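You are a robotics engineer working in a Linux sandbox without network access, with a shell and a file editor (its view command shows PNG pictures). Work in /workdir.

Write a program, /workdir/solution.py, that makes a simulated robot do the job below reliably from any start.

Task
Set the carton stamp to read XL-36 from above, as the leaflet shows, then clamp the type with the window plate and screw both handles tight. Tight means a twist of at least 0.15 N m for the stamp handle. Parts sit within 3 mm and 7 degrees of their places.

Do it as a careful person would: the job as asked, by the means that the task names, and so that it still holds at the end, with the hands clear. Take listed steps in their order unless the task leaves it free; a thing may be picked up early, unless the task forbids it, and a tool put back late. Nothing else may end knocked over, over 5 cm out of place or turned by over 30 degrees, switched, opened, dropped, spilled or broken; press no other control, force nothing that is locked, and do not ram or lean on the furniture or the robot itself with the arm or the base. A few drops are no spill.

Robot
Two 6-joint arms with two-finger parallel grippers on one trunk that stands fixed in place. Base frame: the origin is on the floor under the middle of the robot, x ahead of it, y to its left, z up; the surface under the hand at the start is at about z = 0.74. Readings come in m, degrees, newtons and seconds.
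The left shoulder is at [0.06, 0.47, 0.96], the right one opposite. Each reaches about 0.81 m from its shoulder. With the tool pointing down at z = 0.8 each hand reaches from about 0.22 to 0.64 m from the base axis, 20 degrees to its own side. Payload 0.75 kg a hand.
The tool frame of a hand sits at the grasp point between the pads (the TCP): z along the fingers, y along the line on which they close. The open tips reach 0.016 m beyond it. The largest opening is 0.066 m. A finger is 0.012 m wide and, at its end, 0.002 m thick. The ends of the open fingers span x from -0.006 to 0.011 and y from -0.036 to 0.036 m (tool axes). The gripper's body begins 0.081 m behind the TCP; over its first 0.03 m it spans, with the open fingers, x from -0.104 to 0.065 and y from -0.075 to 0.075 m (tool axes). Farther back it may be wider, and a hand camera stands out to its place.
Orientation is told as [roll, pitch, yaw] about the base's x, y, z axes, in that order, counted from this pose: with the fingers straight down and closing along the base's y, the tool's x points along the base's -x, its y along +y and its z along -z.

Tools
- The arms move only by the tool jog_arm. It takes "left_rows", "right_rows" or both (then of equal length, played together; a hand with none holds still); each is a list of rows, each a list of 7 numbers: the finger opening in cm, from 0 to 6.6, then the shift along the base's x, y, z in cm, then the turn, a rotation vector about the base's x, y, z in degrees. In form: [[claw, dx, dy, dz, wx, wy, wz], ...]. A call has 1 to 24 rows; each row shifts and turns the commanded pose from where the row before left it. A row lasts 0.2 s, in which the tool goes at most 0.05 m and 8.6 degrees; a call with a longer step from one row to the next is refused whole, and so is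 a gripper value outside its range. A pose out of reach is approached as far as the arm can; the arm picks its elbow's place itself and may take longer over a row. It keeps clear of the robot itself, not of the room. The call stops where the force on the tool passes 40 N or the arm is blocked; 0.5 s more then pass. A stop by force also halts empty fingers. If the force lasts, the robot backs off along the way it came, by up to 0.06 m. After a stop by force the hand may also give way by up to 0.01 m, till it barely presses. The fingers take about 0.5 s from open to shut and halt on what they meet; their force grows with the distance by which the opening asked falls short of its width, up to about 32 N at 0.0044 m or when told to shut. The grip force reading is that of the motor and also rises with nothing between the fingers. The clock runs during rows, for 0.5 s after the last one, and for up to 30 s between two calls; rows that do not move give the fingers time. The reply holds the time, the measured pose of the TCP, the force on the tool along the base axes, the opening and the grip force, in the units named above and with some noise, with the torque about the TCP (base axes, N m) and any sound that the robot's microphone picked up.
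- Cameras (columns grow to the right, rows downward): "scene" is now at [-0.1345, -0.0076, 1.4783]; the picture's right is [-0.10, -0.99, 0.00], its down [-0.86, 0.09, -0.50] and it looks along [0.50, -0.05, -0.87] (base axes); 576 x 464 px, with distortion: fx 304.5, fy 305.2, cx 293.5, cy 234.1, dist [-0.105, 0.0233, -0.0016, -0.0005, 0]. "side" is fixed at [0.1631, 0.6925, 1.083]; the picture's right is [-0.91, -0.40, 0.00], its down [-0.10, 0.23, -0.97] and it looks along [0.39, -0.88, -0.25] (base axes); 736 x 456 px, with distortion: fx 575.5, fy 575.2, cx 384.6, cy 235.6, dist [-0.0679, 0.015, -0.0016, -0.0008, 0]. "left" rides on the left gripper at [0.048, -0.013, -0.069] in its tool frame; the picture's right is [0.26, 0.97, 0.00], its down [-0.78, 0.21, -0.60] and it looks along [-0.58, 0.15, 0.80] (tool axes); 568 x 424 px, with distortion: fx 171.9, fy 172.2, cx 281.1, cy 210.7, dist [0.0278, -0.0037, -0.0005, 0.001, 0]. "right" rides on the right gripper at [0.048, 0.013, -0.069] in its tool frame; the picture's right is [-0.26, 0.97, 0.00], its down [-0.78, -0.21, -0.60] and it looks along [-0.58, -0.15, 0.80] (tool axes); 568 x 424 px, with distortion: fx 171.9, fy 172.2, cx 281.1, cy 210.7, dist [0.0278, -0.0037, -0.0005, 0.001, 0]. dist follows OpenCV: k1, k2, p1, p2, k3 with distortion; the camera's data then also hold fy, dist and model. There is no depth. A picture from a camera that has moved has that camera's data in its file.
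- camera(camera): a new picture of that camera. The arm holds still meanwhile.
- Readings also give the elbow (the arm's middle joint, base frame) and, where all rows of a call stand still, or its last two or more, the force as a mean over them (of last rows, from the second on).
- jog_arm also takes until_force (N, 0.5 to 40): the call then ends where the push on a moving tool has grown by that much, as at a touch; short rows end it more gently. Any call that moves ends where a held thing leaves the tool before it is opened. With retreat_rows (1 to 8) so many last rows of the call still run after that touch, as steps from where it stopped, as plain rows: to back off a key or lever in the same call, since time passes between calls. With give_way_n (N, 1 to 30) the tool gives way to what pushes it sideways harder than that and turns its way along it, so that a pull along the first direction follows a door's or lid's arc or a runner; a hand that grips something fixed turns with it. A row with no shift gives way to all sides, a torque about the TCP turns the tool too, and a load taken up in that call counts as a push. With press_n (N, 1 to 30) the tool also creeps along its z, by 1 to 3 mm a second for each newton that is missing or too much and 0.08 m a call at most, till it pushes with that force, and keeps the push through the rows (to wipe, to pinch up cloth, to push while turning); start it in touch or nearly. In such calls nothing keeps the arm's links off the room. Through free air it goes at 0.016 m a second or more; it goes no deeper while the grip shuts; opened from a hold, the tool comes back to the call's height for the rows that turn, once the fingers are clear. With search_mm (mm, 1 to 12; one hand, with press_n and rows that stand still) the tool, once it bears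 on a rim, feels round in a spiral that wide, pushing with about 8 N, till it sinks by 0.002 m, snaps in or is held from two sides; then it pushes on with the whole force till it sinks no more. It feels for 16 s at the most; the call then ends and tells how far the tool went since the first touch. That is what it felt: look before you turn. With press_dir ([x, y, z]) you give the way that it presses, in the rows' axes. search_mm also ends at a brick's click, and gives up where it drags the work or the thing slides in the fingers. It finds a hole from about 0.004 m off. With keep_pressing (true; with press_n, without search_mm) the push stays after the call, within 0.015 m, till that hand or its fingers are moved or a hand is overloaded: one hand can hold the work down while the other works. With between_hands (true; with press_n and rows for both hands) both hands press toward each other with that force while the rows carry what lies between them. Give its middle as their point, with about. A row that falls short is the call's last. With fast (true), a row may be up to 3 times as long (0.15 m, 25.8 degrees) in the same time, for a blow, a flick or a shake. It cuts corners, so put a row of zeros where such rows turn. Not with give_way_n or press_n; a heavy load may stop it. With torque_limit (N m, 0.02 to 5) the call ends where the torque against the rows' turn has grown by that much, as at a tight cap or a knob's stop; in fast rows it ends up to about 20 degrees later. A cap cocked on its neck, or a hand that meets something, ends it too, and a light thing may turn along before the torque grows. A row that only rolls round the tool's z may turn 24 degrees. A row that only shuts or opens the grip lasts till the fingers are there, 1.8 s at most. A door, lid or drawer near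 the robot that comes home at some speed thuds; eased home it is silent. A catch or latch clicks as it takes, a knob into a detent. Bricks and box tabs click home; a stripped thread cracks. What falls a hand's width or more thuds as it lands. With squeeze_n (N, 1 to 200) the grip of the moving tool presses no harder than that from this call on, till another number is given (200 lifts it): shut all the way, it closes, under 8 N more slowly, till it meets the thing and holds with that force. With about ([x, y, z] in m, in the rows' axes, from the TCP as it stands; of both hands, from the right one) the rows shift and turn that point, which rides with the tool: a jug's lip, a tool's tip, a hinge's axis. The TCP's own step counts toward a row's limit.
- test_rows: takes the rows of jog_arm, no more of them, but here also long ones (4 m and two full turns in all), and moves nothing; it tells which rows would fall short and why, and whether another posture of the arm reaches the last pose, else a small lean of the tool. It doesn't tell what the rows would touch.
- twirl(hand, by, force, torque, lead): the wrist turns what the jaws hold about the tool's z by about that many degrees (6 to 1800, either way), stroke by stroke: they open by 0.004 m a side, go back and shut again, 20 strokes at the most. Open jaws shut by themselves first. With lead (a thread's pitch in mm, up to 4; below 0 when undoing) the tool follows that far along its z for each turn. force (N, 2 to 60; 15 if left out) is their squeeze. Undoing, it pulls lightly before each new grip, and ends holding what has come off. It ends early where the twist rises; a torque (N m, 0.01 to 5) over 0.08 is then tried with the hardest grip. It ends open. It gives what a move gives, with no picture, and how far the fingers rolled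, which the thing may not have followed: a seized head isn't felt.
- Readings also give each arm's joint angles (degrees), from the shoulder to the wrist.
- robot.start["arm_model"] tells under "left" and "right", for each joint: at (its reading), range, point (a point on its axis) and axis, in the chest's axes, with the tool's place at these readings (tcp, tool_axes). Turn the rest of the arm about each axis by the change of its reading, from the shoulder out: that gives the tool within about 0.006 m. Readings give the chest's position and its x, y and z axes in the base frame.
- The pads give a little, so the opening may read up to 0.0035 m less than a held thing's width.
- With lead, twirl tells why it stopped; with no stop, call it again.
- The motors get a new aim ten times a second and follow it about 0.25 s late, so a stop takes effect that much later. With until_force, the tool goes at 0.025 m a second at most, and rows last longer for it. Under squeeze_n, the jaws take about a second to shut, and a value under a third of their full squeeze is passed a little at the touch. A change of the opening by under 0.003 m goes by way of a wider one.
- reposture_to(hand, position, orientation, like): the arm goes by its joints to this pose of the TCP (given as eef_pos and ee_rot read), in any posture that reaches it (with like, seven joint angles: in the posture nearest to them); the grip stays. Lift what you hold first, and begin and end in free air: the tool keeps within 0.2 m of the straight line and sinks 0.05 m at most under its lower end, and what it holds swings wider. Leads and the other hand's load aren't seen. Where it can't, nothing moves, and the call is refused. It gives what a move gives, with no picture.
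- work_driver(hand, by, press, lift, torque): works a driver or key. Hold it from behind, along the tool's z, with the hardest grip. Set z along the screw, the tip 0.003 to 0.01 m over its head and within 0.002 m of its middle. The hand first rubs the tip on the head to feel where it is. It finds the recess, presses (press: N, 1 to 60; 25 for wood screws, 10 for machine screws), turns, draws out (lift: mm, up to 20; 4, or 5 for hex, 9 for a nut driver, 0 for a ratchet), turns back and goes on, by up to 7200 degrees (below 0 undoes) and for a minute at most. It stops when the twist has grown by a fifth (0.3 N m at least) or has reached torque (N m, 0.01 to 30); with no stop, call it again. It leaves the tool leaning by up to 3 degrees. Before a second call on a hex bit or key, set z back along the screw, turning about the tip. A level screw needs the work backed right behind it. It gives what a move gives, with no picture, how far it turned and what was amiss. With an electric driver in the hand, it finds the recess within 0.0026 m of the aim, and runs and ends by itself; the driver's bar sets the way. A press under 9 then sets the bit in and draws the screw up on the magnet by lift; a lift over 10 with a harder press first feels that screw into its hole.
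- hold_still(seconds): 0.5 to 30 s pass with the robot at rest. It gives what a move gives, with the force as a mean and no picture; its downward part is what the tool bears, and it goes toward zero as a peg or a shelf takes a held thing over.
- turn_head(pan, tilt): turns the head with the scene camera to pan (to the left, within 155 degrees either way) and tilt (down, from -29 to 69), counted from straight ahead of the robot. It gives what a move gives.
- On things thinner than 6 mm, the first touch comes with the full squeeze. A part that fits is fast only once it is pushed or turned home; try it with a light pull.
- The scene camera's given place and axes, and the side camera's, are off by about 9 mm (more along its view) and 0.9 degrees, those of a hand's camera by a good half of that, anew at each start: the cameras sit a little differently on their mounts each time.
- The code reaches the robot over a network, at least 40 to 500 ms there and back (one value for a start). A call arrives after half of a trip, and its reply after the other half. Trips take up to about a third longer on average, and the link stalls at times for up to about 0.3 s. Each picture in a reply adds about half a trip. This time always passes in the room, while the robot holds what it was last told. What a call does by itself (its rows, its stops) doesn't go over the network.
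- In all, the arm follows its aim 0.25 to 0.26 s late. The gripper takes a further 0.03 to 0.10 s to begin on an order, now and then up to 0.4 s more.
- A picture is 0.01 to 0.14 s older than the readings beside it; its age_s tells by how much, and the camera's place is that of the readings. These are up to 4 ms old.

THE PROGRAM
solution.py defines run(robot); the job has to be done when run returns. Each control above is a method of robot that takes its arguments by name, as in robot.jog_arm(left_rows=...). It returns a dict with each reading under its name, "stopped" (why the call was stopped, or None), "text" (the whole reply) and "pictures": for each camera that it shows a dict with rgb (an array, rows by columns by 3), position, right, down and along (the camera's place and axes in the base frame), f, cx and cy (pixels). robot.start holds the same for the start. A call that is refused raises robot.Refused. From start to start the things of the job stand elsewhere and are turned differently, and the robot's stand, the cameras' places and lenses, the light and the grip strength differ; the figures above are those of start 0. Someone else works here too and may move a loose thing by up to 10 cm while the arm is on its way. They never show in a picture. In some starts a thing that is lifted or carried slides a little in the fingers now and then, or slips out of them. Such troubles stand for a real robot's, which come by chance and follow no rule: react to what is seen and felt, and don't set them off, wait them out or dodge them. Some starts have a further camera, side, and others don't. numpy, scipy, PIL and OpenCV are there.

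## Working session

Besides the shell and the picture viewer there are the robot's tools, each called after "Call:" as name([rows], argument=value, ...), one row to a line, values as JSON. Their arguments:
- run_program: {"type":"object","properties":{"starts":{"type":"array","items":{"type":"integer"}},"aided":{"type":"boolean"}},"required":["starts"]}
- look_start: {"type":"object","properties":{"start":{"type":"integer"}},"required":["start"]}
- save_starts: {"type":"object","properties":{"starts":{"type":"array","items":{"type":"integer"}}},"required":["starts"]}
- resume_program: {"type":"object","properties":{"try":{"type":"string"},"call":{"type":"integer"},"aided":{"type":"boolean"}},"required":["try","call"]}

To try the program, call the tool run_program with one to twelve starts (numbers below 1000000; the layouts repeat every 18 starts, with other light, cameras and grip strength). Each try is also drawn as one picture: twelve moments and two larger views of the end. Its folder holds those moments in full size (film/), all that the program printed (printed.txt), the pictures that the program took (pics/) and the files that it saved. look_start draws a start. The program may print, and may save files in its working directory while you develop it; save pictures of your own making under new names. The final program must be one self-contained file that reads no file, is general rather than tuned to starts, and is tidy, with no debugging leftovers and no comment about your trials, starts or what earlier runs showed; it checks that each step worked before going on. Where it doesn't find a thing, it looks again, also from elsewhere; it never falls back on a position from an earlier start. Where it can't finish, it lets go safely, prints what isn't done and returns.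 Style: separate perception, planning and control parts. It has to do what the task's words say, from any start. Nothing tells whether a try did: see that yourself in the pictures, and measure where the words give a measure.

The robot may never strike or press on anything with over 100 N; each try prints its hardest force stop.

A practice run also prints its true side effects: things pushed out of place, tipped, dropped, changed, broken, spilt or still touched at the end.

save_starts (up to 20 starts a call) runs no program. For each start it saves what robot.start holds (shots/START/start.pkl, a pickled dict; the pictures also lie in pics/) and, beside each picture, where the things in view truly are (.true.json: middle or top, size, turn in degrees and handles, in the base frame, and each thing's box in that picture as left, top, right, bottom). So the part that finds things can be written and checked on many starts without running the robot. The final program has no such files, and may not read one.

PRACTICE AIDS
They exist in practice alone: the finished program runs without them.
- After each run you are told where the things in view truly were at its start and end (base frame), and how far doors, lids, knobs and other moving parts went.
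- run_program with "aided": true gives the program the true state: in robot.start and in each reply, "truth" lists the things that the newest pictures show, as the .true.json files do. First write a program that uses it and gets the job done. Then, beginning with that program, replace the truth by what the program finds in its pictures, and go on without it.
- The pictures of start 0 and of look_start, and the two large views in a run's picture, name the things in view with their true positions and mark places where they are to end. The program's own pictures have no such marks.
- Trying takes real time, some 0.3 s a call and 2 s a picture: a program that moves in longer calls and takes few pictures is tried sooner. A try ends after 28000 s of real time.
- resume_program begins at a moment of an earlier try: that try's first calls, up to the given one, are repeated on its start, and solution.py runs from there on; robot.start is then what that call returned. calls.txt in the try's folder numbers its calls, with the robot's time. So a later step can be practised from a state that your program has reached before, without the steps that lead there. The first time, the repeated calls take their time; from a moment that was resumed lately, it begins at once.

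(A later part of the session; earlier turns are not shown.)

```bash
cd /workdir && cat src/c_vision.py
```

```text
# ======================================================================================
# Perception: pictures, outline fitting and the calibration of the arms
# ======================================================================================

def sample(image, pixels):
    """The image at fractional pixels."""
    flat = pixels.reshape(-1, 2).astype(np.float32)
    grid = np.resize(flat, (len(flat) // 512 + 1, 512, 2))
    values = cv2.remap(image, grid, None, cv2.INTER_LINEAR, borderMode=cv2.BORDER_REPLICATE)
    return values.reshape((-1,) + image.shape[2:])[:len(flat)].reshape(
        pixels.shape[:-1] + image.shape[2:])


def correlation(a, b):
    a, b = a - a.mean(), b - b.mean()
    return float((a * b).sum() / (np.sqrt((a * a).sum() * (b * b).sum()) + 1e-9))


class View:
    """A picture together with the lens and the pose of its camera."""

    def __init__(self, picture):
        self.image = np.asarray(picture["rgb"], np.float32)
        self.size = np.array(self.image.shape[1::-1])
        self.focal = np.array([picture["f"], picture.get("fy", picture["f"])])
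        self.centre = np.array([picture["cx"], picture["cy"]])
        self.distortion = np.array(picture.get("dist", np.zeros(5)), float)
        left, _, right = np.linalg.svd(np.array([picture[key] for key in ("right", "down", "along")]))
        self.stated = shift(picture["position"])
        self.stated[:3, :3] = (left @ right).T
        self.pose = self.stated
        self.free = np.ones(self.image.shape[:2], np.uint8)
        self.grey = self.image.mean(-1) + 5
        red, blue = self.image[..., 0], self.image[..., 2]
        self.warmth = cv2.GaussianBlur((red - blue) / (self.image.sum(-1) + 30), (0, 0), 1)

    @property
    def eye(self):
        return self.pose[:3, 3]

    def local(self, points):
        return (points - self.eye) @ self.pose[:3, :3]

    def lens(self, local):
        """Pixels of points given in the camera's frame."""
        depth = np.maximum(local[..., 2], 1e-3)
        x, y = local[..., 0] / depth, local[..., 1] / depth
        k1, k2, p1, p2, k3 = self.distortion
        square = np.minimum(x * x + y * y, 5.0)
        stretch = 1 + square * (k1 + square * (k2 + square * k3))
        return np.stack([x * stretch + 2 * p1 * x * y + p2 * (square + 2 * x * x),
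                         y * stretch + 2 * p2 * x * y + p1 * (square + 2 * y * y)],
                        -1) * self.focal + self.centre

    def project(self, points):
        return self.lens(self.local(points))

    def shows(self, points, past_fingers=True):
        """Whether each point lies in the picture and, if asked, clear of the fingers."""
        local = self.local(points)
        pixels = self.lens(local)
        inside = (local[..., 2] > 0.01) & ((pixels > 3) & (pixels < self.size - 4)).all(-1)
        index = np.clip(pixels + 0.5, 0, self.size - 1).astype(int)
        return inside & (self.free[index[..., 1], index[..., 0]] > 0) if past_fingers else inside

    def on_level(self, pixels, height):
        """Where the lines of sight through the pixels meet a level plane."""
        matrix = np.array([[self.focal[0], 0, self.centre[0]], [0, self.focal[1], self.centre[1]],
                           [0, 0, 1]])
        flat = cv2.undistortPoints(np.array(pixels, float, order="C").reshape(-1, 1, 2), matrix, self.distortion)
        rays = np.c_[flat[:, 0], np.ones(len(flat))] @ self.pose[:3, :3].T
        return self.eye + rays * ((height - self.eye[2]) / np.minimum(rays[:, 2:], -1e-3))

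    def paint(self, mask, piece, rim):
        """Clears the mask where a convex piece, given in the camera's frame, is seen."""
        if (piece[:, 2] > 0).any():
            corners = cv2.convexHull(np.clip(self.lens(piece), -4000, 4000).round().astype(np.int32))
            cv2.fillConvexPoly(mask, corners, 0)
            cv2.polylines(mask, [corners], True, 0, 2 * rim + 1)

    def cover(self, pieces):
        """Marks the pixels of the fingers, given in the camera's frame, as not free."""
        for piece in pieces:
            self.paint(self.free, piece, 2)

    def find_edges(self, points, steps, brighter, reach):
        """Looks across an expected outline for edges; gives their pixels, normals and weights."""
        pixels = self.project(points)
        along = self.project(points + steps / 2) - self.project(points - steps / 2)
        spacing = np.linalg.norm(along, axis=1)
        along = unit(along)
        normals = along[:, ::-1] * (-1, 1)
        polarity = np.sign(((self.project(points + brighter * 1e-4) - pixels) * normals).sum(1))
        offsets = np.arange(-reach - 1, reach + 1.01, 0.5)
        profiles = sample(self.image, pixels[:, None, None] + normals[:, None, None] * offsets[:, None, None]
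                          + along[:, None, None] * np.array([[-0.8], [0], [0.8]])).mean(2)
        change = profiles[:, 2:] - profiles[:, :-2]
        contrast = np.where(polarity[:, None] == 0, np.linalg.norm(change, axis=-1),
                            change.sum(-1) * polarity[:, None] / np.sqrt(3))
        before, middle, after = contrast[:, :-2], contrast[:, 1:-1], contrast[:, 2:]
        offsets = offsets[2:-2]
        merit = (np.clip(middle, 0, 60) * ((middle > before) & (middle >= after))
                 * np.exp(-0.5 * (offsets / (0.8 * reach)) ** 2))
        best = np.arange(len(points)), merit.argmax(1)
        bend = np.minimum(before[best] - 2 * middle[best] + after[best], -1e-6)
        found = offsets[best[1]] + np.clip(0.25 * (before[best] - after[best]) / bend, -0.5, 0.5)
        strength = np.clip((middle[best] - 4) / 20, 0, 1) * (merit[best] > 0)
        return pixels + normals * found[:, None], normals, strength, np.minimum(spacing / 3, 1)


class Fit:
    """A shape's pose, refined until its outline lies on the edges of some pictures.

    It is held to the likeliest pose, or else to its first one, by the spreads at the pivot.
    """

    PIXEL_NOISE = 0.6

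    def __init__(self, shape, pose, views, spread, reaches, screens=(), pivot=None, likeliest=None):
        self.pose, self.start = pose, pose if likeliest is None else likeliest
        self.pivot = pose[:3, 3].copy() if pivot is None else pivot
        self.stiffness = np.diag(spread ** -2.0) if np.ndim(spread) == 1 else np.linalg.inv(spread)
        self.information = np.zeros((6, 6))
        self.matched = self.expected = self.share = 0.0
        for reach in reaches:
            matches = [self._match(shape, view, reach, screens) for view in views]
            matches = [match for match in matches if match]
            if not matches:
                return
            for _ in range(3):
                self._improve(matches, reach)

    @property
    def merit(self):
        """By how much the outline that is found exceeds the outline that is missing."""
        return 2 * self.matched - self.expected

    def _match(self, shape, view, reach, screens):
        eye = carry(invert(self.pose), view.eye)
        outline = shape.outline(eye)
        outline = outline[view.shows(carry(self.pose, outline.points))]
        outline = outline[~screened(shape.solids, eye, outline.points)]
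        outline = outline[~screened(screens, view.eye, carry(self.pose, outline.points))]
        if len(outline.points) < 6:
            return None
        rotation = self.pose[:3, :3].T
        return (view, outline.points) + view.find_edges(
            carry(self.pose, outline.points), outline.steps @ rotation, outline.brighter @ rotation, reach)

    def _improve(self, matches, reach):
        information, pull = np.zeros((6, 6)), np.zeros(6)
        self.matched = self.expected = 0.0
        for view, points, edges, normals, strength, density in matches:
            points = carry(self.pose, points)
            local = view.local(points)
            misses = ((view.lens(local) - edges) * normals).sum(1)
            slope = normals * view.focal / local[:, 2:]
            slope = np.c_[slope, -(slope * local[:, :2]).sum(1) / local[:, 2]] @ view.pose[:3, :3].T
            slope = np.c_[slope, np.cross(points - self.pivot, slope)]
            weights = strength * density / (1 + (misses / (0.3 * reach)) ** 2) ** 2 / self.PIXEL_NOISE ** 2
            information += slope.T @ (slope * weights[:, None])
            pull += slope.T @ (weights * misses)
            self.matched += density[(abs(misses) < 0.8) & (strength > 0.2)].sum()
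            self.expected += density.sum()
        pull += self.stiffness @ gap(self.pose, self.start, self.pivot)
        self.pose = nudge(self.pose, -np.linalg.solve(information + self.stiffness, pull), self.pivot)
        self.information, self.share = information, self.matched / self.expected


def align_by_colour(view, landmarks, doubt, count):
    """Poses, within the doubt round that of a view, that put the board's colours into place."""
    points, warmth = landmarks.colour_chart()
    start, root, draws = view.pose, np.linalg.cholesky(doubt), np.random.default_rng(0)

    def disagreement(step):
        view.pose = nudge(start, root @ step)
        seen = view.shows(points)
        if seen.sum() < 50:
            return 1
        return 0.002 * step @ step - correlation(sample(view.warmth, view.project(points[seen])), warmth[seen])

    best = np.zeros((count, 6))
    for width in (1.3, 0.5, 0.2):
        steps = np.vstack([best, np.repeat(best, 300 // count, 0) + width * draws.normal(size=(300, 6))])
        best = np.array(sorted(steps, key=disagreement)[:count])
    view.pose = start
    return [nudge(start, root @ step) for step in best]


def spot_frame(view, xs, ys, height):
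    """The level pose, within these bounds and at this height, that fits the frame's blue best."""
    cell = 3 * MM
    grid = np.moveaxis(np.mgrid[slice(*xs, cell), slice(*ys, cell), height + FRAME_TOP:1][..., 0], 0, -1)
    shown = view.shows(grid)
    plan = sample(view.warmth, view.project(grid))
    plan = np.where(shown, plan, plan[shown].mean() if shown.any() else 0).astype(np.float32)
    patch = np.moveaxis(np.mgrid[-36:37, -36:37, 0:1][..., 0], 0, -1) * cell
    finds = []
    for yaw in np.arange(-75, 76, 3) * DEG:
        blue = FRAME.covers(carry(spin(Z, -yaw), patch))
        scores = cv2.matchTemplate(plan, -blue.astype(np.float32), cv2.TM_CCOEFF)
        row, column = np.unravel_index(scores.argmax(), scores.shape)
        finds.append((scores.max() / blue.sum(), yaw, tuple(grid[row + 36, column + 36])))
    _, yaw, middle = max(finds)
    return shift(middle - FRAME_TOP * Z) @ spin(Z, yaw)


def find_board(view):
    """The board's pose in the base frame, from a view that shows all of it; or None."""
    height = TABLE_HEIGHT + BOARD_THICKNESS
    guess = spot_frame(view, (0.15, 0.8), both(0.55), height)
    fit = Fit(Landmarks(np.eye(4)), guess, [view], spreads(15, (1, 1, 3)), (4, 3, 2, 1.5))
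    if fit.share < 0.3 or fit.matched < 50:
        return None
    middle = view.on_level(view.project(fit.pose[:3, 3]), height)[0]
    return shift(middle) @ turn_of(levelled(fit.pose))


class Calibration:
    """Where a hand and its camera truly are, given what the arm's joints read.

    Its errors are the zeros of the six joints, the pose of the shoulder and that of the camera
    on the hand. They are fitted to all camera poses that pictures of the board have given.
    """

    DOUBT = np.r_[np.array([1, 1, 1, 4, 4, 4]) * DEG, spreads((20, 20, 8), (0.6, 0.6, 1.5)), spreads(7, 0.5)]
    SCATTER = spreads(0.2, 0.04)

    def __init__(self, chain, shoulder, mount):
        self.chain, self.nominal_shoulder, self.nominal_mount = chain, shoulder, mount
        self.sightings, self.seen_mount = [], None
        self.covariance = np.diag(self.DOUBT ** 2)
        self._adopt(np.zeros(18))

    def _adopt(self, errors):
        self.errors, self.zeros = errors, errors[:6]
        self.shoulder = nudge(self.nominal_shoulder, errors[6:12])
        self.mount = nudge(self.nominal_mount, errors[12:])

    def tool(self, joints):
        return self.shoulder @ self.chain.tool(joints + self.zeros)

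    def joints(self, tool):
        return self.chain.joints(invert(self.shoulder) @ tool) - self.zeros

    def jacobian(self, joints, point):
        return self.chain.jacobian(joints + self.zeros, point, self.shoulder)

    def _camera(self, joints):
        """The camera's pose and how it changes with each error."""
        tool = self.tool(joints)
        camera = tool @ self.mount
        slope = np.zeros((6, 18))
        slope[:, :6] = self.jacobian(joints, self.mount[:3, 3])
        slope[:, 6:12] = np.eye(6)
        slope[:3, 9:12] = np.cross(np.eye(3), camera[:3, 3] - self.shoulder[:3, 3]).T
        slope[:3, 12:15] = slope[3:, 15:] = tool[:3, :3]
        return camera, slope

    def _refit(self):
        for _ in range(2):
            information = np.diag(self.DOUBT ** -2.0)
            pull = -information @ self.errors
            for joints, seen, weight in self.sightings:
                camera, slope = self._camera(joints)
                miss = gap(seen, camera)
                weight = weight / (1 + miss @ weight @ miss / 60) if len(self.sightings) > 3 else weight
                information += slope.T @ weight @ slope
                pull += slope.T @ weight @ miss
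            if self.seen_mount:
                seen, weight = self.seen_mount
                information[12:, 12:] += weight
                pull[12:] += weight @ gap(seen, self.mount)
            self.covariance = np.linalg.inv(information)
            self._adopt(self.errors + self.covariance @ pull)

    def learn_mount(self, views, opening):
        """Finds the camera's pose on the hand from the edges of the empty fingers."""
        fingers, contrast = Fingertips(opening), 0
        edges, shifts = fingers.edges[::3], np.mgrid[-17:18, -17:18, -17:18].reshape(3, -1).T * MM
        for view in views:
            view.pose = self.nominal_mount
            outside, inside = (sample(view.grey, view.project(edges.points + side * edges.brighter + shifts[:, None]))
                               for side in both(-0.8 * MM))
            contrast += np.clip(np.log(outside / inside), -0.2, 0.7).sum(1)
        fit = Fit(fingers, shift(shifts[contrast.argmax()]), views, spreads(7, 0.5), (3, 2, 1.5), (),
                  views[0].eye, np.eye(4))
        if fit.share > 0.7:
            self.seen_mount = invert(fit.pose) @ self.nominal_mount, blurred(fit.information, spreads(0.3, 0.3))
            self._refit()
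        return self.seen_mount is not None

    def forget(self, joints):
        """Drops what was learnt from the picture taken in this posture."""
        self.sightings = [sighting for sighting in self.sightings if sighting[0] is not joints]
        self._refit()

    def _expect(self, view, joints):
        """Gives a view the pose that the joints tell; returns the doubt about it."""
        view.pose, slope = self._camera(joints)
        return 2 * slope @ self.covariance @ slope.T + np.diag(spreads(1, 0.2) ** 2)

    @staticmethod
    def _fit_near(landmarks, view, doubt, screens):
        """The fit of fixed things to a view whose pose is known to within a few millimetres."""
        fit = Fit(landmarks, np.eye(4), [view], doubt, (3, 3, 2, 1.5), screens, view.eye)
        if fit.share > 0.88:
            return fit
        aside = max((Fit(landmarks, shift(4 * MM * way), [view], doubt + np.diag(spreads(4, 0.4) ** 2),
                         (4, 3, 2, 1.5), screens, view.eye, np.eye(4)) for way in (X, -X, Y, -Y)),
                    key=lambda fit: fit.merit)
        return aside if aside.merit > fit.merit + 15 else fit

    def glance(self, view, joints, screens):
        """Gives a hand camera's view a pose that does not rest on where the frame is."""
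        fit = self._fit_near(BOARD, view, self._expect(view, joints) / 4, screens)
        if fit.share > 0.5:
            view.pose = invert(fit.pose) @ view.pose

    def locate(self, view, joints, landmarks, screens):
        """Gives a hand camera's view its true pose and learns from it; tells if that worked."""
        doubt = self._expect(view, joints)
        camera = view.pose
        fit = self._fit_near(landmarks, view, doubt, screens)
        if len(self.sightings) < 3 or (fit.share < 0.65 and fit.expected > 200):
            doubt = doubt + np.diag(spreads(4, 1) ** 2)
            fit = max([fit] + [Fit(landmarks, camera @ invert(guess), [view], 2 * doubt, (6, 4, 3, 3, 2, 1.5),
                                   screens, view.eye, np.eye(4))
                               for guess in [camera] + align_by_colour(view, landmarks, doubt, 10)],
                      key=lambda fit: fit.matched)
        if fit.share < 0.55 or fit.matched < (25 if len(self.sightings) > 2 else 120):
            return False
        view.pose = invert(fit.pose) @ camera
        self.sightings.append((joints, view.pose, blurred(fit.information, self.SCATTER)))
        self._refit()
        return True


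def blurred(information, scatter):
    """The information that is left when an independent scatter is added."""
    return information @ np.linalg.inv(np.eye(6) + np.diag(scatter ** 2) @ information)
```

```bash
cd /workdir && cat src/d_parts.py
```

```text
# ======================================================================================
# Perception: finding the parts
# ======================================================================================

NEAR = 0.2
FIRM_SEAT = spreads((1, 0.7, 1), (1, 1.3, 1))


class Part:
    """A loose part as last seen; its range is the distance from which that was.

    It is askew if it leans on another thing or lies on top of one.
    """

    def __init__(self, shape, pose, seen_from=np.inf, askew=False):
        self.shape, self.pose, self.range, self.askew = shape, pose, seen_from, askew
        self.inspected = self.visited = False

    @property
    def centre(self):
        return carry(self.pose, self.shape.centre)

    @property
    def pieces(self):
        return [carry(self.pose, piece) for piece in self.shape.pieces]

    def lies_at(self, pose, slack):
        """Whether it is within the slack of a pose, or of one that looks the same."""
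        misses = carry(pose @ spin(Z, self.shape.turns), self.shape.corners) - carry(self.pose, self.shape.corners)
        return np.linalg.norm(misses, axis=-1).max(1).min() < slack

    @property
    def stands(self):
        return self.pose[2, 2] > np.cos(12 * DEG) and not self.askew


def screens_of(parts, margin=0.0):
    """The solids with which these parts hide what is behind them."""
    return np.concatenate([NO_SOLIDS] + [placed(part.shape.solids, part.pose, margin) for part in parts])


def backdrop(tones, mask, blur):
    """The prevailing colour round each pixel among those of the mask."""
    size = tones.shape[1::-1]
    small = (size[0] // 4, size[1] // 4)
    tones = cv2.resize(tones, small, interpolation=cv2.INTER_AREA)
    mask = cv2.resize(mask.astype(np.float32), small, interpolation=cv2.INTER_AREA) > 0.99
    level = np.median(tones[mask], axis=0) if mask.any() else np.zeros(3)
    for tolerance in (0.4, 0.2, 0.15):
        miss = tones - level
        oddness = (miss.mean(-1) / tolerance) ** 2 + (3 * (miss[..., 0] - miss[..., 2]) / tolerance) ** 2
        weights = (mask / (1 + oddness) ** 2).astype(np.float32)
        level = level + (cv2.GaussianBlur((miss * weights[..., None]).astype(np.float32), (0, 0), blur / 4)
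                         / (cv2.GaussianBlur(weights, (0, 0), blur / 4)[..., None] + 0.01))
    return cv2.resize(level.astype(np.float32), size)


class Evidence:
    """How much each spot of a view looks like a type, a handle or the plate, from -1 to 1.

    The maps belong to a camera in the same place that looks straight down. Colours are judged
    against the board or the table round them; spots that show known things count 0.
    """

    SIZE, FOCAL = 640, 160

    def __init__(self, view, landmarks, known):
        self.view, self.landmarks = view, landmarks
        self.screens = np.concatenate([landmarks.solids, screens_of(known)])
        self.props = self.screens[1:]
        self.plan = View({"rgb": np.zeros((self.SIZE, self.SIZE, 3)), "f": self.FOCAL, "cx": self.SIZE / 2,
                          "cy": self.SIZE / 2, "position": view.eye, "right": -Y, "down": -X, "along": -Z})
        rows, columns = (self.SIZE / 2 - np.mgrid[:self.SIZE, :self.SIZE]) / self.FOCAL
        floor = view.eye + view.eye[2] * np.dstack([rows, columns, 0 * rows - 1])
        self.plan.free = (view.shows(floor) & BOARD.near(floor)).astype(np.uint8)
        self.plan.free[[0, -1]] = self.plan.free[:, [0, -1]] = 0
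        hidden = BOARD.lookalikes + [carry(landmarks.frame, FRAME.mouth)]
        for piece in hidden + [piece for part in known for piece in part.pieces]:
            self.plan.paint(self.plan.free, self.plan.local(piece), 2)
        tones = np.log(cv2.GaussianBlur(sample(view.image, view.project(floor)), (0, 0), 0.7) + 3)
        on_board, blur = BOARD.covers(floor), self.FOCAL * 0.04 / max(view.eye[2], 0.1)
        contrast = tones - sum(mask[..., None] * backdrop(tones, mask * self.plan.free, blur)
                               for mask in (on_board, ~on_board))
        red, green, blue = np.moveaxis(contrast, -1, 0)
        light = contrast.mean(-1)
        unlike_frame = (np.where(on_board, 0.8, 0.55) - blue + red) / 0.12
        ramps = {"dark": [(-light - 0.3) / 0.15, unlike_frame,
                          (blue - red - np.where(on_board, 0.11, 0.08)) / 0.06 + (-light - 0.8).clip(0) / 0.12],
                 "orange": [(red - blue - np.where(on_board, 0.1, 0.3)) / 0.06,
                            (red - green - np.where(on_board, 0.035, 0.1)) / 0.025],
                 "grey": [np.where(on_board, blue - red - 0.11, light - 0.25) / 0.06, (light + 0.5) / 0.1,
                          unlike_frame]}
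        self.maps = {colour: (np.min(ramp, 0).clip(-1, 1) * self.plan.free).astype(np.float32)
                     for colour, ramp in ramps.items()}
        for piece in BOARD.wooden:
            self.plan.paint(self.maps["orange"], self.plan.local(piece), 2)
        self.patches = {colour: image.clip(0) for colour, image in self.maps.items()}

    def _pixels(self, points):
        offsets = points - self.plan.eye
        return self.SIZE / 2 + self.FOCAL * offsets[..., 1::-1] / np.minimum(offsets[..., 2:], -0.02)

    def _scale(self, point):
        """Pixels to a metre at the height of the point."""
        return self.FOCAL / max(self.plan.eye[2] - point[2], 0.02)

    def _stamp(self, shape, pose):
        """The look of a part, 1 on its body and -1 on its sign, and the pixel of its middle."""
        outlines = [self._pixels(carry(pose, piece)) for piece in shape.seen_pieces]
        corner = np.floor(np.vstack(outlines).min(0)) - 1
        size = (np.vstack(outlines).max(0) - corner).astype(int) + 3
        fine = np.full(2 * size[::-1], 100, np.uint8)

        def fixed(pixels):
            return (16 * (2 * (pixels - corner) + 0.5)).astype(np.int32)

        for outline in outlines:
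            cv2.fillConvexPoly(fine, cv2.convexHull(fixed(outline)), 200, shift=4)
        top = carry(pose, TYPE_TOP * Z)
        if shape.strokes and unit(self.plan.eye - top) @ pose[:3, 2] > 0.15:
            thickness = 2 * shape.STROKE * self._scale(top) * np.sqrt((self.plan.eye - top) @ pose[:3, 2]
                                                                      / (self.plan.eye - top)[2])
            cv2.polylines(fine, [fixed(self._pixels(carry(pose, stroke))) for stroke in shape.strokes],
                          False, 0, max(1, round(thickness - 1)), shift=4)
        stamp = cv2.resize(fine, tuple(size), interpolation=cv2.INTER_AREA).astype(np.float32) / 100 - 1
        return stamp, corner + (size - 1) / 2

    def _slide(self, shape, pose, reach):
        """The best agreement that a level shift within the reach gives, and the shifted pose."""
        stamp, middle = self._stamp(shape, pose)
        centre = carry(pose, shape.centre)
        steps = round(reach * self._scale(centre))
        window = cv2.getRectSubPix(self.maps[shape.colour], tuple(np.add(stamp.shape[::-1], 2 * steps)), tuple(middle))
        _, agreement, _, (column, row) = cv2.minMaxLoc(cv2.matchTemplate(window, stamp, cv2.TM_CCORR))
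        return agreement, shift(np.array([steps - row, steps - column, 0]) / self._scale(centre)) @ pose

    def _sinking(self, shape, pose):
        """How deep a part in this pose would lie in what supports it; negative if it floats."""
        points = carry(pose, shape.skin)
        points -= 2.5 * MM * unit((points - carry(pose, shape.centre)) * (1, 1, 0))
        return (self.landmarks.support(points) - points[:, 2]).max()

    def rate(self, shape, pose):
        """The agreement with a part, the same as a share, and the share of the part that is in sight."""
        stamp, middle = self._stamp(shape, pose)
        colours = cv2.getRectSubPix(self.maps[shape.colour], stamp.shape[::-1], tuple(middle))
        agreement, seen = (stamp * colours).sum(), abs(stamp)[colours != 0].sum()
        return agreement, agreement / (seen + 1), seen / (abs(stamp).sum() + 1)

    def erase(self, part):
        """Leaves the spots of a part out from now on; others may lean on it."""
        self.props = np.concatenate([self.props, screens_of([part])])
        for piece in part.pieces:
            for image in (*self.maps.values(), *self.patches.values()):
                self.plan.paint(image, self.plan.local(piece), 3)

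    def pass_over(self, colour, spot):
        """Leaves a spot out of the search for further patches."""
        cv2.circle(self.patches[colour], self._pixels(spot).astype(int), round(16 * MM * self._scale(spot)), 0, -1)

    def blob(self, colour):
        """The place of the largest patch of a colour that is left; or None."""
        height = 0.012
        scale = self._scale(height * Z)
        filled = cv2.morphologyEx(self.patches[colour], cv2.MORPH_CLOSE, np.ones((1 + round(6 * MM * scale),) * 2))
        _, strength, _, pixel = cv2.minMaxLoc(cv2.GaussianBlur(filled, (0, 0), 7 * MM * scale))
        return self.plan.on_level(pixel, height)[0] if strength > 0.4 else None

    def _propped(self, shape, pose):
        """Whether a part in this pose would touch another thing and lie neither in it nor in the ground."""
        points = carry(pose, shape.skin)
        return abs(distances(self.props, points).min()) < 4 * MM and (points[:, 2] - BOARD.ground(points)).min() > -4 * MM

    def confirm(self, shape, pose, askew):
        """The merit of a part that rests near this pose, and the part; 0 and None if it is not there."""
        spread = spreads(5, 8) if askew else spreads((4, 4, 0.3), (0.3, 0.3, 8))
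        fit = Fit(shape, pose, [self.view], spread, (4, 3, 2, 1.5) if askew else (3, 2, 1.5), self.screens,
                  carry(pose, shape.centre))
        agreement, share, in_sight = self.rate(shape, fit.pose)
        borne = self._propped(shape, fit.pose) if askew else abs(self._sinking(shape, fit.pose)) < 3 * MM
        if not (share > 0.3 and in_sight > 0.3 and fit.share > (0.6 if shape is PLATE or askew else 0.42) and borne):
            return 0, None
        distance = np.linalg.norm(self.view.eye - carry(fit.pose, shape.centre))
        return agreement * fit.share ** 2, Part(shape, fit.pose, distance, askew)

    def _resting(self, shapes, standing, spot, reach):
        """The likeliest (shape, pose) pairs for a part that rests level on a spot."""
        guesses = []
        for level in np.unique(self.landmarks.support(spot + np.mgrid[-4:5, -4:5, 0:1].reshape(3, -1).T * reach / 4)):
            foot = self.plan.on_level(self._pixels(spot), level + 0.012)[0] - 0.012 * Z
            for shape in shapes:
                for rest, yaws in zip(shape.rests[:1 if shape in standing else None], shape.yaws):
                    agreement, pose = max((self._slide(shape, shift(foot) @ spin(Z, yaw) @ rest, reach)
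                                           for yaw in yaws), key=SCORE)
                    if self._sinking(shape, pose) > -3 * MM:
                        guesses.append((agreement, shape, pose))
        most = max([guess[0] for guess in guesses], default=0)
        return [(shape, pose) for agreement, shape, pose in guesses if agreement > 0.4 * most > 0]

    def _leaning(self, shapes, spot, reach):
        """The likeliest (shape, pose) pairs for a part that may be turned in any way on a spot."""
        middle = shift(self.plan.on_level(self._pixels(spot), 22 * MM)[0])
        guesses = [max((self._slide(shape, middle @ spin(Z, yaw) @ leaning, reach) + (shape,) for yaw in yaws),
                       key=SCORE)
                   for shape in shapes for leaning in shape.leanings for yaws in np.arange(24).reshape(2, 12) * 15 * DEG]
        ways = np.vstack([np.r_[2 * MM * unit(self.view.eye - spot), 0 * Z], np.eye(6)[3:] * DEG])
        for agreement, pose, shape in sorted(guesses, key=SCORE)[-40:]:
            for size, way in itertools.product((5, -5, 2.5, -2.5), ways):
                trial = self._slide(shape, nudge(pose, size * way, carry(pose, shape.centre)), 4 * MM)
                agreement, pose = max((agreement, pose), trial, key=SCORE)
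            yield shape, pose

    def recognise(self, shapes, standing, spot, upset):
        """The part that explains a patch best, or None.

        The standing shapes are not tried lying; the others are tried askew too if things have been upset.
        """
        reach = 80 * MM if PLATE in shapes else 16 * MM
        finds = [self.confirm(shape, pose, False) for shape, pose in self._resting(shapes, standing, spot, reach)]
        merit, part = max(finds, key=SCORE, default=(0, None))
        if upset and np.linalg.norm(self.view.eye - spot) < 1.3 * NEAR and distances(self.props, spot).min() < reach + 20 * MM:
            finds = [self.confirm(shape, pose, True)
                     for shape, pose in self._leaning([shape for shape in shapes if shape not in standing], spot, reach)]
            _, part = max([(1.4 * merit, part)] + finds, key=SCORE)
        return part


def find_held(shape, last, seat, pads, view, screens):
    """The fit of a part between the pads, or None, and whether it has slid from its seat there."""
    axes = np.kron(np.eye(2), pads[:3, :3])

    def best_of(poses, spread):
        doubt = axes @ np.diag(spread ** 2) @ axes.T
        return max((Fit(Unglared(shape), pose, [view], doubt, (4, 3, 2, 1.5), screens, pads[:3, 3], seat)
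                    for pose in poses), key=lambda fit: fit.merit)

    def moved(xs, zs, turns):
        return [nudge(seat, axes @ (spreads(1, 1) * (x, 0, z, 0, turn, 0)), pads[:3, 3])
                for x, z, turn in itertools.product(xs, zs, turns)]

    still = best_of([last], FIRM_SEAT)
    if still.share < 0.85:
        still = best_of([still.pose] + moved((-2, 0, 2), (-2, 2), (-3, 3)), FIRM_SEAT)
    best = still
    for poses, spread in ((moved([0], range(4, 25, 4), [0]), FIRM_SEAT + spreads((0, 0, 15), 0)),
                          (moved((-5, 0, 5), (-2, 4, 10), (-14, 0, 14)), spreads((5, 1, 8), (4, 12, 6)))):
        if best.share < 0.75:
            fit = best_of(poses, spread)
            far = np.linalg.norm(gap(fit.pose, seat, pads[:3, 3]) / spreads(6, 5)) > 1
            best = fit if far and fit.share > 0.75 and fit.merit > best.merit + 15 else best
    trace("held", shape.name, "%.2f/%d %.2f/%d" % (still.share, still.matched, best.share, best.matched), axes.T @ gap(best.pose, seat, pads[:3, 3]) / spreads(1, 1), best is not still)
    return best if best.share > 0.5 else None, best is not still


def find_seated(part, view, screens):
    """The fit of a part that was put at its pose in the stamp; or None."""
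    fits = [Fit(Unglared(part.shape), shift(step * Y) @ part.pose, [view], spreads((1, 3, 1), 1.2),
                (4, 3, 2, 1.5), screens, part.centre, part.pose) for step in (0,) + both(3 * MM)]
    best = max(fits, key=lambda fit: fit.merit)
    trace("seated", part.shape.name, "%.2f/%d" % (best.share, best.matched), gap(best.pose, part.pose, part.centre) / spreads(1, 1))
    return best if best.share > 0.55 and best.matched > 12 else None


class Site:
    """What is known of the frame, of the parts that sit in it and of those that are loose.

    After a mishap it is upset: parts may lie askew and the frame may have been nudged. The frame also
    wanders under the strokes that turn the handles.
    """

    def __init__(self, board):
        self.room = np.concatenate([BOARD.surroundings, placed(ROOM, invert(board))])
        self.landmarks = Landmarks(np.eye(4))
        self.loose, self.seated = [], []
        self.upset = self.wanders = False

    @property
    def frame(self):
        return self.landmarks.frame

    def solids(self, without=None):
        return np.concatenate([self.room, self.landmarks.solids] + [
            placed(part.shape.bulk, part.pose) for part in self.loose + self.seated if part is not without])

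    def screens(self, parts):
        return np.concatenate([self.landmarks.solids, screens_of(parts)])

    def move_frame(self, pose):
        """Takes the frame, with all that sits in it, to be at this pose on the board."""
        motion, self.landmarks = levelled(pose) @ invert(self.frame), Landmarks(levelled(pose))
        for part in self.seated:
            part.pose = motion @ part.pose

    def seat(self, part):
        """Counts a loose part as one that sits in the stamp."""
        self.loose.remove(part)
        self.seated.append(part)

    def handle_on(self, stud):
        """The handle on the stud with this y in the frame; or None."""
        return next((part for part in self.seated if part.shape is HANDLE
                     and carry(invert(self.frame), part.centre)[1] * stud > 0), None)

    def way_home(self, part):
        """The step that undoes what the frame's wandering has done to a part in it."""
        return carry(invert(self.frame), part.centre) - part.centre

    def drag_frame(self, stud, step):
        """Takes a stud to have been dragged by a step, with the other one trailing."""
        arm = (2 * (stud - self.frame[:3, 3]) * (1, 1, 0))
        self.move_frame(nudge(self.frame, np.r_[step, np.cross(arm, step) / (arm @ arm)], stud))

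    def track_frame(self, view, held):
        """Follows the frame where a view shows that it has moved; slight moves count if there is cause."""
        wary = self.upset or self.wanders
        riders = {part: (Unglared(part.shape), invert(self.frame) @ part.pose) for part in self.seated}
        handles = [part for part in riders if part.shape is HANDLE and part.inspected]
        stamp = Assembly([(FRAME, np.eye(4))] + [riders[part] for part in handles],
                         [riders[part] for part in riders if part not in handles])
        screens = np.concatenate([BOARD.solids, screens_of(self.loose + held, HALO)])

        def best_from(poses, doubt=3.0, reaches=(4, 3, 2, 1.5)):
            spread = spreads((doubt, doubt, 0.1), (0.05, 0.05, 0.7 * doubt))
            return max((Fit(stamp, pose, [view], spread, reaches, screens) for pose in poses),
                       key=lambda fit: fit.merit)

        still = best_from([self.frame], 0.02, (1.5,))
        if still.share > (0.93 if wary else 0.5) or still.expected < 22:
            return
        fit = best_from([self.frame])
        if fit.share < 0.7:
            guesses = [nudge(self.frame, times * step) for step in np.diag(spreads(3, 2.5))[[0, 5]]
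                       for times in (1, -1, 2.5, -2.5)]
            fit = best_from([fit.pose, spot_frame(view, both(0.28), both(0.33), 0)] + guesses)
        slid = best_from([fit.pose @ shift(step * MM * Y) for step in (-17, -10, -4, 4, 10, 17)])
        fit = slid if slid.merit > fit.merit + 20 else fit
        trace("frame", "%.2f/%d %.2f/%d" % (still.share, still.matched, fit.share, fit.matched), gap(fit.pose, self.frame)[[0, 1, 5]] / (MM, MM, DEG))
        moved = abs(gap(fit.pose, self.frame) / spreads(3, 2)).max()
        plain = wary and fit.share > 0.88 and moved < 1
        sound = plain or (fit.share > 0.62 and fit.matched > 55 and (wary or moved > 2.5))
        if sound and fit.merit > max(still.merit, 0) + (12 if plain else 20) + 0.05 * fit.expected:
            self.move_frame(fit.pose)

    def update(self, view, held=()):
        """Checks the loose parts that a view shows and adds those that are new in it."""
        evidence = Evidence(view, self.landmarks, self.seated + list(held))
        doubtful = []
        for part in sorted(self.loose, key=lambda part: np.linalg.norm(part.centre - view.eye)):
            distance, in_sight = np.linalg.norm(part.centre - view.eye), evidence.rate(part.shape, part.pose)[2]
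            if in_sight > 0.3 and distance < max(1.3 * part.range, 0.3):
                _, seen = evidence.confirm(part.shape, part.pose, part.askew)
                if not seen or (distance < 0.8 * part.range > 0.8 * NEAR):
                    doubtful.append((part, in_sight))
                    continue
                if distance < max(1.3 * part.range, NEAR):
                    part.pose, part.range = seen.pose, min(part.range, distance)
            evidence.erase(part)
        found = self._discover(evidence, [part for part, _ in doubtful])
        for part, in_sight in doubtful:
            replaced = any(np.linalg.norm(new.centre - part.centre) < 14 * MM for new in found)
            _, share, left = evidence.rate(part.shape, part.pose)
            if replaced or (share < 0 and left > 0.25) or any(new.shape is part.shape is PLATE for new in found):
                self.loose.remove(part)
        self.loose += found

    def _discover(self, evidence, doubtful):
        sure = [part for part in self.loose + self.seated if part not in doubtful]
        standing = SPARES + [part.shape for part in sure if part.stands and part.inspected and part.shape in TYPES]
        found = []
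        for shapes in (TYPES + SPARES, [HANDLE], [PLATE]):
            spots = [part.centre for part in doubtful if part.shape in shapes]
            for _ in range(0 if any(part.shape is PLATE is shapes[0] for part in sure) else 8):
                spot = spots.pop(0) if spots else evidence.blob(shapes[0].colour)
                if spot is None:
                    break
                part = evidence.recognise(shapes, standing, spot, self.upset)
                if part and all(np.linalg.norm(part.centre - other.centre) > 11 * MM for other in sure + found):
                    found.append(part)
                    evidence.erase(part)
                evidence.pass_over(shapes[0].colour, spot)
        return found
```

```bash
cd /workdir && cat src/e_motion.py src/f_planner.py
```

```text
# ======================================================================================
# Planning: reach, clearance, viewpoints and routes
# ======================================================================================

LOWEST_JOINTS = np.array([-120, -60, 28, -165, 12, -168]) * DEG
HIGHEST_JOINTS = np.array([120, 69, 150, 165, 123, 168]) * DEG
TRAVEL_HEIGHT = 66 * MM
DOWN = spin(Y, np.pi)


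def leaning(azimuth, tilt, roll):
    """The tool pointing down with its wrist leaning to the azimuth; roll 0 puts its camera low."""
    return spin(Z, azimuth + np.pi) @ spin(Y, -tilt) @ DOWN @ spin(Z, roll)


def strain(joints):
    """How awkward postures are: 0 when easy, 1 at a joint's limit, infinite beyond."""
    room = np.minimum(joints - LOWEST_JOINTS, HIGHEST_JOINTS - joints)
    easy = np.array([10, 8, 18, 20, 15, 15]) * DEG
    return np.where(room.min(-1) < 0, np.inf, (np.clip(1 - room / easy, 0, 1) ** 2).max(-1))


def passable(path):
    """Whether the postures keep near the joints' limits and follow each other without a leap."""
    beyond = np.maximum(LOWEST_JOINTS - path, path - HIGHEST_JOINTS)
    return (beyond < np.maximum(beyond[0], 0) + 6 * DEG).all() and (abs(np.diff(path, axis=0)) < 40 * DEG).all()


def effort(start, joints):
    """Roughly the seconds that it takes to go from one posture to others."""
    return (abs(joints - start) * (3.5, 3.5, 2, 1.6, 1.6, 1.6)).max(-1)


def nearby(solids, points, margin):
    """The solids that may come within the margin of the points."""
    corners = np.array(list(itertools.product(*zip(points.min(0), points.max(0)))))
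    heights = corners @ solids[..., :3].reshape(-1, 3).T + solids[..., 3].ravel()
    return solids[heights.min(0).reshape(solids.shape[:2]).max(-1) < margin]


def clearance(solids, points, margins=0.0, enough=0.025):
    """The smallest gap between the solids and points with margins round them."""
    margins, smallest = np.broadcast_to(margins, len(points)), enough
    low = points[:, 2] < TRAVEL_HEIGHT
    for chosen in (low, ~low):
        near = nearby(solids, points[chosen], enough) if chosen.any() else ()
        if len(near):
            smallest = min(smallest, (distances(near, points[chosen]).min(-1) - margins[chosen]).min())
    return smallest


def viewpoint(arm, solids, target, distance, sideways=None):
    """A tool pose from which the hand's camera sees the target well; or None.

    The camera looks down at it or, given a level direction, aslant from that side.
    """
    azimuths, tilts, rolls, ranges = np.array(list(itertools.product(
        np.arange(0, 360, 20) * DEG, np.arange(5, 66, 12) * DEG, np.arange(0, 360, 30) * DEG,
        distance * np.array([1, 1.25, 1.6])))).T
    tools = leaning(azimuths, tilts, rolls)
    sight = tools[:, :3, :3] @ unit(np.array([-0.12, -0.05 * arm.chain.sign, 1]))
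    tools[:, :3, 3] = target - sight * ranges[:, None] - tools[:, :3, :3] @ arm.calibration.mount[:3, 3]
    joints = arm.calibration.joints(tools)
    wanted = -Z if sideways is None else -unit(sideways + Z)
    costs = (3 * strain(joints) + 0.5 * effort(arm.joints, joints) + 25 * (1 - sight @ wanted)
             + 8 * (ranges / distance - 1))
    skin = arm.hand.skin(WIDEST_OPENING)
    for index in np.argsort(costs)[:300]:
        points = carry(tools[index], skin)
        if (np.isfinite(costs[index]) and points[:, 2].min() > TRAVEL_HEIGHT - 6 * MM
                and clearance(solids, points) > 0.02):
            return tools[index]
    return None


def straight(arm, start, goal, point=np.zeros(3)):
    """Postures that take a point of the tool along a line while the tool turns evenly."""
    pivot = carry(start, point)
    step = gap(goal, start, pivot)
    count = 2 + int(max(np.linalg.norm(step[:3]) / (5 * MM), np.linalg.norm(step[3:]) / (2 * DEG)))
    return arm.calibration.joints(np.array([nudge(start, share * step, pivot)
                                            for share in np.linspace(0, 1, count)]))


def lifting(arm, goal):
    """Postures straight up to a goal, as nearly as the joints' limits allow."""
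    return np.clip(straight(arm, arm.tool, goal), np.minimum(LOWEST_JOINTS - 4 * DEG, arm.joints),
                   np.maximum(HIGHEST_JOINTS + 2 * DEG, arm.joints))


def hovering(arm, site, tool, load=NO_POINTS):
    """The tool pose, raised until the hand and its load can travel: over the stamp and all loose parts."""
    points = carry(tool, np.vstack([arm.hand.skin(0), arm.hand.skin(WIDEST_OPENING), load]))
    lift, stamp = max(TRAVEL_HEIGHT - points[:, 2].min(), 0), screens_of(site.seated)
    while clearance(stamp, points + lift * Z) < 14 * MM:
        lift += 4 * MM
    return shift(lift * Z) @ tool


def route(arm, site, goal, load):
    """Postures that lift the hand and its load (points in the tool frame), cross over, go down."""
    skin, solids = np.vstack([arm.hand.skin(0), arm.hand.skin(WIDEST_OPENING), load]), site.solids()

    def raised(joints, height):
        tools = arm.calibration.tool(joints)
        lowest = carry(tools, skin)[..., 2].min(-1)
        lifted = arm.calibration.joints(shift(np.maximum(height - lowest, 0)[..., None] * Z) @ tools)
        return np.clip(joints + wrap(lifted - joints), LOWEST_JOINTS - 4 * DEG, HIGHEST_JOINTS + 2 * DEG)

    start = lifting(arm, hovering(arm, site, arm.tool, load))[-1]
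    end = arm.calibration.joints(hovering(arm, site, goal, load))
    for height, drawn_in in itertools.product(TRAVEL_HEIGHT + np.array([0, 0.045, 0.09]), (0, 1, 2)):
        first, last = raised(start, height), raised(end, height)
        shares = np.linspace(0, 1, 6 + int(8 * effort(first, last)))[:, None]
        bow = drawn_in * np.sin(np.pi * shares) * np.array([0, -14, 18, 0, 0, 0]) * DEG
        across = raised(first + shares * (last - first) + bow, height)
        gaps = [clearance(solids, carry(tool, skin)) for tool in arm.calibration.tool(across)]
        if min(gaps) >= min(12 * MM, gaps[0] - MM, gaps[-1] - MM):
            return np.vstack([straight(arm, arm.tool, arm.calibration.tool(first)), across,
                              straight(arm, arm.calibration.tool(last), goal)])
    raise Trouble(f"no clear way for the {arm.name} hand")


def paced(chain, path, speed):
    """One posture to a row along the path, with a gentle start and stop."""
    if not passable(path):
        raise Trouble("a move is out of the arm's reach")
    tools = chain.tool(path)
    shifts = np.linalg.norm(np.diff(tools[:, :3, 3], axis=0), axis=1)
    turns = Rotation.from_matrix(tools[1:, :3, :3] @ np.swapaxes(tools[:-1, :3, :3], 1, 2)).magnitude()
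    progress = np.r_[0, np.cumsum(np.maximum(shifts / (0.2 * speed), turns / (7.6 * DEG)) + 1e-9)]
    count = int(np.ceil(progress[-1] + 0.9))
    paces = np.minimum(np.minimum(np.arange(count), np.arange(count)[::-1]) * 0.5 + 0.5, 1)
    marks = np.cumsum(paces) / paces.sum() * progress[-1]
    return np.array([np.interp(marks, progress, joint) for joint in path.T]).T
# ======================================================================================
# Planning: grasps, regrasps and turning strokes
# ======================================================================================

STEEPEST_TILT = 63 * DEG
SLIGHT_SKEW, STEEPEST_SKEW = 4 * DEG, 52 * DEG
STEADY_ELBOW = 42 * DEG
FINGER_ROOM = 10 * MM
SLEWS = np.array([0, 10, -10, 20, -20, 30, -30, 40, -40, 55, -55, 70, -70, 85, -85]) * DEG


class Move:
    """One pick and place. The grasp is the tool's pose in the frame of the part."""

    def __init__(self, arm, grasp, width, source, target, square, final):
        self.arm, self.grasp, self.width = arm, grasp, width
        self.source, self.target, self.square, self.final = source, target, square, final


def grasps_of(shape):
    """Tool poses all round each grip of a shape, in its frame, and the grip that each belongs to."""
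    grasps, grips, angles = [], [], np.arange(0, 360, 5) * DEG
    for grip, sign in itertools.product(shape.grips, (1, -1)):
        across, square = np.roll(grip.axis, -1), np.eye(4)
        square[:3, :3] = np.c_[across, sign * grip.axis, np.cross(across, sign * grip.axis)]
        grasps.append(shift(grip.point) @ spin(grip.axis, angles) @ square @ shift(grip.overreach * Z - Hand.TIP))
        grips += [grip] * len(angles)
    return np.concatenate(grasps), grips


def tightness(room):
    return np.where(room > 0.3 * MM, 2 * (1 - np.minimum(room / (8 * MM), 1)) ** 2, np.inf)


def ground_room(hand, tools):
    """How far the hand keeps above the board and the table."""
    extremes = carry(tools, hand.skin(0)[hand.extremes] * (1, 0, 1))
    return (extremes[..., 2] - BOARD.ground(extremes) - hand.margins[hand.extremes]).min(-1)


def reach_costs(arm, poses, grasps, skew=SLIGHT_SKEW):
    """How awkward each grasp is for an arm with the part in each pose; infinite if it can't be."""
    ups = poses[:, 2, :3]
    usable = (ups @ grasps[:, :3, 2].T < -np.cos(STEEPEST_TILT)) & (abs(ups @ grasps[:, :3, 1].T) < np.sin(skew))
    rows, columns = np.nonzero(usable)
    tools = poses[rows] @ grasps[columns]
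    tilts = np.arccos(np.clip(-tools[:, 2, 2], -1, 1))
    costs = np.full(usable.shape, np.inf)
    costs[rows, columns] = (4 * strain(arm.calibration.joints(tools)) + tightness(ground_room(arm.hand, tools))
                            + (tilts / (48 * DEG)) ** 3 + 4.3 * abs(tools[:, 2, 1]))
    return costs


def crowding(arm, solids, tool, opening):
    """The cost of having the hand this close to the solids, beyond that of the ground's nearness."""
    room = clearance(solids, carry(tool, arm.hand.skin(opening)), arm.hand.margins, 8 * MM)
    return max(tightness(room) - min(tightness(ground_room(arm.hand, tool)), 2), 0)


def blindness(shape, lowness):
    """The cost of a poor view of a held part: a type shows its sign from above, a handle its foot from the side.

    The lowness is the sine of the hand's tilt towards its camera.
    """
    if shape is HANDLE:
        return np.where(lowness > 0.2, 5 * np.maximum(0.45 - lowness, 0), np.inf)
    return 1.5 * (lowness > 0) * (shape is not PLATE)


def span(part, tool):
    """How far the fingers must be apart to pass a part."""
    return 2 * abs(carry(invert(tool) @ part.pose, part.shape.corners)[:, 1]).max()


def resting_places(part, others, turns):
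    """Poses with each of the turns, at all yaws, on the free spots in front of the stamp."""
    spots = np.mgrid[-0.26:-0.05:0.038, -0.24:0.3:0.045, 0:1].reshape(3, -1).T
    spots[:, 2] = BOARD.ground(spots)
    rim = spin(Z, np.arange(12) * 30 * DEG)[:, :3, 0] * part.shape.berth
    berth = np.vstack([0 * Z, rim / 3, rim / 1.5, rim]) + 5 * MM * Z
    poses = np.array([spin(Z, yaw) @ part.shape.resting(turn, 0 * Z)
                      for turn in turns for yaw in np.arange(0, 360, 15) * DEG])
    berths, places = np.array([carry(turn_of(levelled(pose)), berth) for pose in poses]), []
    for spot in spots:
        points = spot + berths
        room = distances(nearby(others, points.reshape(-1, 3), 4 * MM), points).min((1, 2), initial=np.inf)
        places.append(shift(spot) @ poses[(BOARD.ground(points) == spot[2]).all(1) & (room > 4 * MM)])
    return np.concatenate(places)


class Transfer:
    """Finds the cheapest chain of picks and places that takes a part to its goal.

    Without a goal the part is just put somewhere else. A type or a handle goes to its goal only from standing.
    """

    def __init__(self, arms, site, part, goal, avoided=()):
        self.arms, self.part, self.others = arms, part, site.solids(without=part)
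        shape = part.shape
        self.grasps, self.grips = grasps_of(shape)
        if part.stands and shape is HANDLE:
            sources, slews = part.pose @ spin(Z, shape.turns), 0 * shape.turns
        else:
            slews = SLEWS[:1 if shape is PLATE else None]
            sources = [nudge(part.pose, np.r_[0 * Z, slew * Z], part.centre) for slew in slews]
        turns = [np.eye(4)] if part.stands else [np.eye(4), turn_of(part.pose)]
        stops = resting_places(part, self.others, turns)
        goals = np.zeros((0, 4, 4)) if goal is None else goal @ spin(Z, shape.turns)
        self.poses = np.concatenate([sources, stops, goals])
        self.kinds = np.repeat(["source", "stop", "goal"], [len(sources), len(stops), len(goals)])
        self.ready = self.poses[:, 2, 2] > np.cos(12 * DEG)
        self.ready[:len(sources)] = (part.stands or shape is PLATE) & (slews == 0)
        loose = part.askew & ((self.kinds == "source") | ~self.ready)
        skews = np.where(loose, STEEPEST_SKEW, SLIGHT_SKEW)[:, None]
        self.costs = np.hstack([reach_costs(arm, self.poses, self.grasps, skews) for arm in arms])
        self.costs += np.tile([grip.weakness for grip in self.grips], len(arms))
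        self.costs[:len(sources)] += abs(slews[:, None]) / (4 * DEG)
        for arm, tool in avoided:
            miss = self.poses[:len(sources), None, :3, :3] @ self.grasps[:, :3, :3] - tool[:3, :3]
            self.costs[:len(sources)] += 4 * np.hstack([(other is arm) & (np.linalg.norm(miss, axis=(2, 3)) < 0.4)
                                                        for other in arms])
        places = self.poses[:, :3, 3]
        away = np.linalg.norm(places - part.centre, axis=1)
        if goal is None:
            self.ends = np.where((self.kinds == "stop") & (away > 0.08), 4 * away, np.inf)
        else:
            self.ends = np.where(self.kinds == "goal", 0, np.inf)
            lowness = -(goals[:, None, 2, :3] @ self.grasps[:, :3, 0].T)[:, 0]
            self.costs[self.kinds == "goal"] += np.tile(blindness(shape, lowness), len(arms))
            away += np.linalg.norm(places - goal[:3, 3], axis=1)
        self.tolls = np.where(self.kinds == "stop", 3 + 4 * away, np.where(self.kinds == "goal", 0, np.inf))
        self.checked = np.zeros(self.costs.shape, bool)

    def _chain(self):
        """The (pose, action, next pose) steps that are cheapest by the costs known so far."""
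        remaining, ready, stages = self.ends, self.ready.astype(int), []
        for _ in range(1 if np.isfinite(self.ends[self.kinds == "stop"]).any() else 4):
            arrivals = self.costs + (remaining + self.tolls)[:, None]
            targets = np.array([arrivals[self.kinds != "goal"].argmin(0), arrivals.argmin(0)])
            totals = self.costs + arrivals[targets, np.arange(targets.shape[1])][ready]
            stages.append((totals.argmin(1), targets))
            remaining = np.minimum(totals.min(1), self.ends)
        pose = remaining[self.kinds == "source"].argmin()
        chain = []
        while np.isfinite(remaining[pose]) and not np.isfinite(self.ends[pose]):
            actions, targets = stages.pop()
            chain.append((pose, actions[pose], targets[ready[pose], actions[pose]]))
            pose = chain[-1][2]
        return chain

    def _check(self, pose, action):
        arm, index = self.arms[action // len(self.grasps)], action % len(self.grasps)
        tool, width = self.poses[pose] @ self.grasps[index], self.grips[index].width
        solids, spanned = self.others, width
        if self.part.shape is PLATE:
            solids = np.concatenate([solids, placed(PLATE.bulk, self.poses[pose])])
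        elif self.kinds[pose] == "source":
            spanned = span(self.part, tool)
        self.costs[pose, action] += crowding(arm, solids, tool, spanned + FINGER_ROOM)
        if self.kinds[pose] == "goal":
            self.costs[pose, action] += min(crowding(arm, self.others, tool, width - 3 * MM), 6)
        self.checked[pose, action] = True

    def first_move(self):
        """The first move of the cheapest chain that is clear of everything; or None."""
        for _ in range(300):
            chain = self._chain()
            if not chain:
                return None
            touched = [(pose, action) for source, action, target in chain for pose in (source, target)]
            if all(self.checked[entry] for entry in touched):
                source, action, target = chain[0]
                index = action % len(self.grasps)
                self.found = chain  # dev
                return Move(self.arms[action // len(self.grasps)], self.grasps[index], self.grips[index].width,
                            self.poses[source], self.poses[target], self.ready[source], self.kinds[target] == "goal")
            for pose in {pose for pose, _ in touched}:
                for action in np.flatnonzero(np.isfinite(self.costs[pose]) & ~self.checked[pose]):
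                    self._check(pose, action)
        return None


def plan_move(arms, site, part, goal, avoided):
    """The part to move next and its move: towards the goal, or else a neighbour out of the way."""
    neighbours = sorted((other for other in site.loose if other is not part and other.shape not in SPARES
                         and np.linalg.norm(other.centre - part.centre) < 0.08),
                        key=lambda other: np.linalg.norm(other.centre - part.centre))
    for moved, place in [(part, goal)] + [(other, None) for other in neighbours]:
        move = Transfer(arms, site, moved, place, avoided).first_move()
        if move:
            return moved, move
    part.inspected = part.visited = False
    raise Trouble(f"the {part.shape.name} is out of reach")


def plan_put_down(arm, site, part, grasp, width):
    """A free place where a held part can be set down, standing if that can be; or None."""
    others = site.solids()
    poses = resting_places(part, others, part.shape.rests)
    if not len(poses):
        return None
    costs = (reach_costs(arm, poses, grasp[None], 20 * DEG)[:, 0] + 3 * (poses[:, 2, 2] < 0.9)
             + 4 * np.linalg.norm(poses[:, :3, 3] - part.centre, axis=1))
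    for index in np.argsort(costs)[:200]:
        if costs[index] + crowding(arm, others, poses[index] @ grasp, width + FINGER_ROOM) < np.inf:
            return poses[index]
    return None


def plan_stroke(arms, site, handle):
    """The arm, the first grasp and the angle of the longest easy clockwise stroke on a handle."""
    others, turns = site.solids(without=handle), spin(Z, -np.arange(144) * 5 * DEG)
    grasps = grasps_of(HANDLE)[0]
    grasps = grasps[grasps[:, 2, 2] < -np.cos(41 * DEG)]
    strokes = []
    for arm in arms:
        for grasp, costs in zip(grasps, reach_costs(arm, handle.pose @ turns, grasps).T):
            tools = handle.pose @ turns @ grasp
            joints = arm.calibration.joints(tools)
            easy = [cost < 2.2 and elbow > STEADY_ELBOW and crowding(arm, others, tool, WIDEST_OPENING) < 0.5
                    for cost, elbow, tool in zip(costs[:72], joints[:, 2], tools)] * 2
            smooth = abs(np.diff(joints, axis=0)).max(1) < 13 * DEG
            first = 0
            for last in range(143):
                if not easy[last]:
                    first = last + 1
                elif not (smooth[last] and easy[last + 1]):
                    strokes.append((min(last - first, 50) * (2 - grasp[2, 2]) - costs[first:last + 1].mean(),
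                                    arm, turns[first:last + 1] @ grasp))
                    first = last + 1
    _, arm, stroke = max(strokes, key=lambda stroke: stroke[0], default=(0, None, ()))
    if len(stroke) < 7:
        raise Trouble("a handle cannot be turned")
    return arm, stroke[0], (len(stroke) - 1) * 5 * DEG
```

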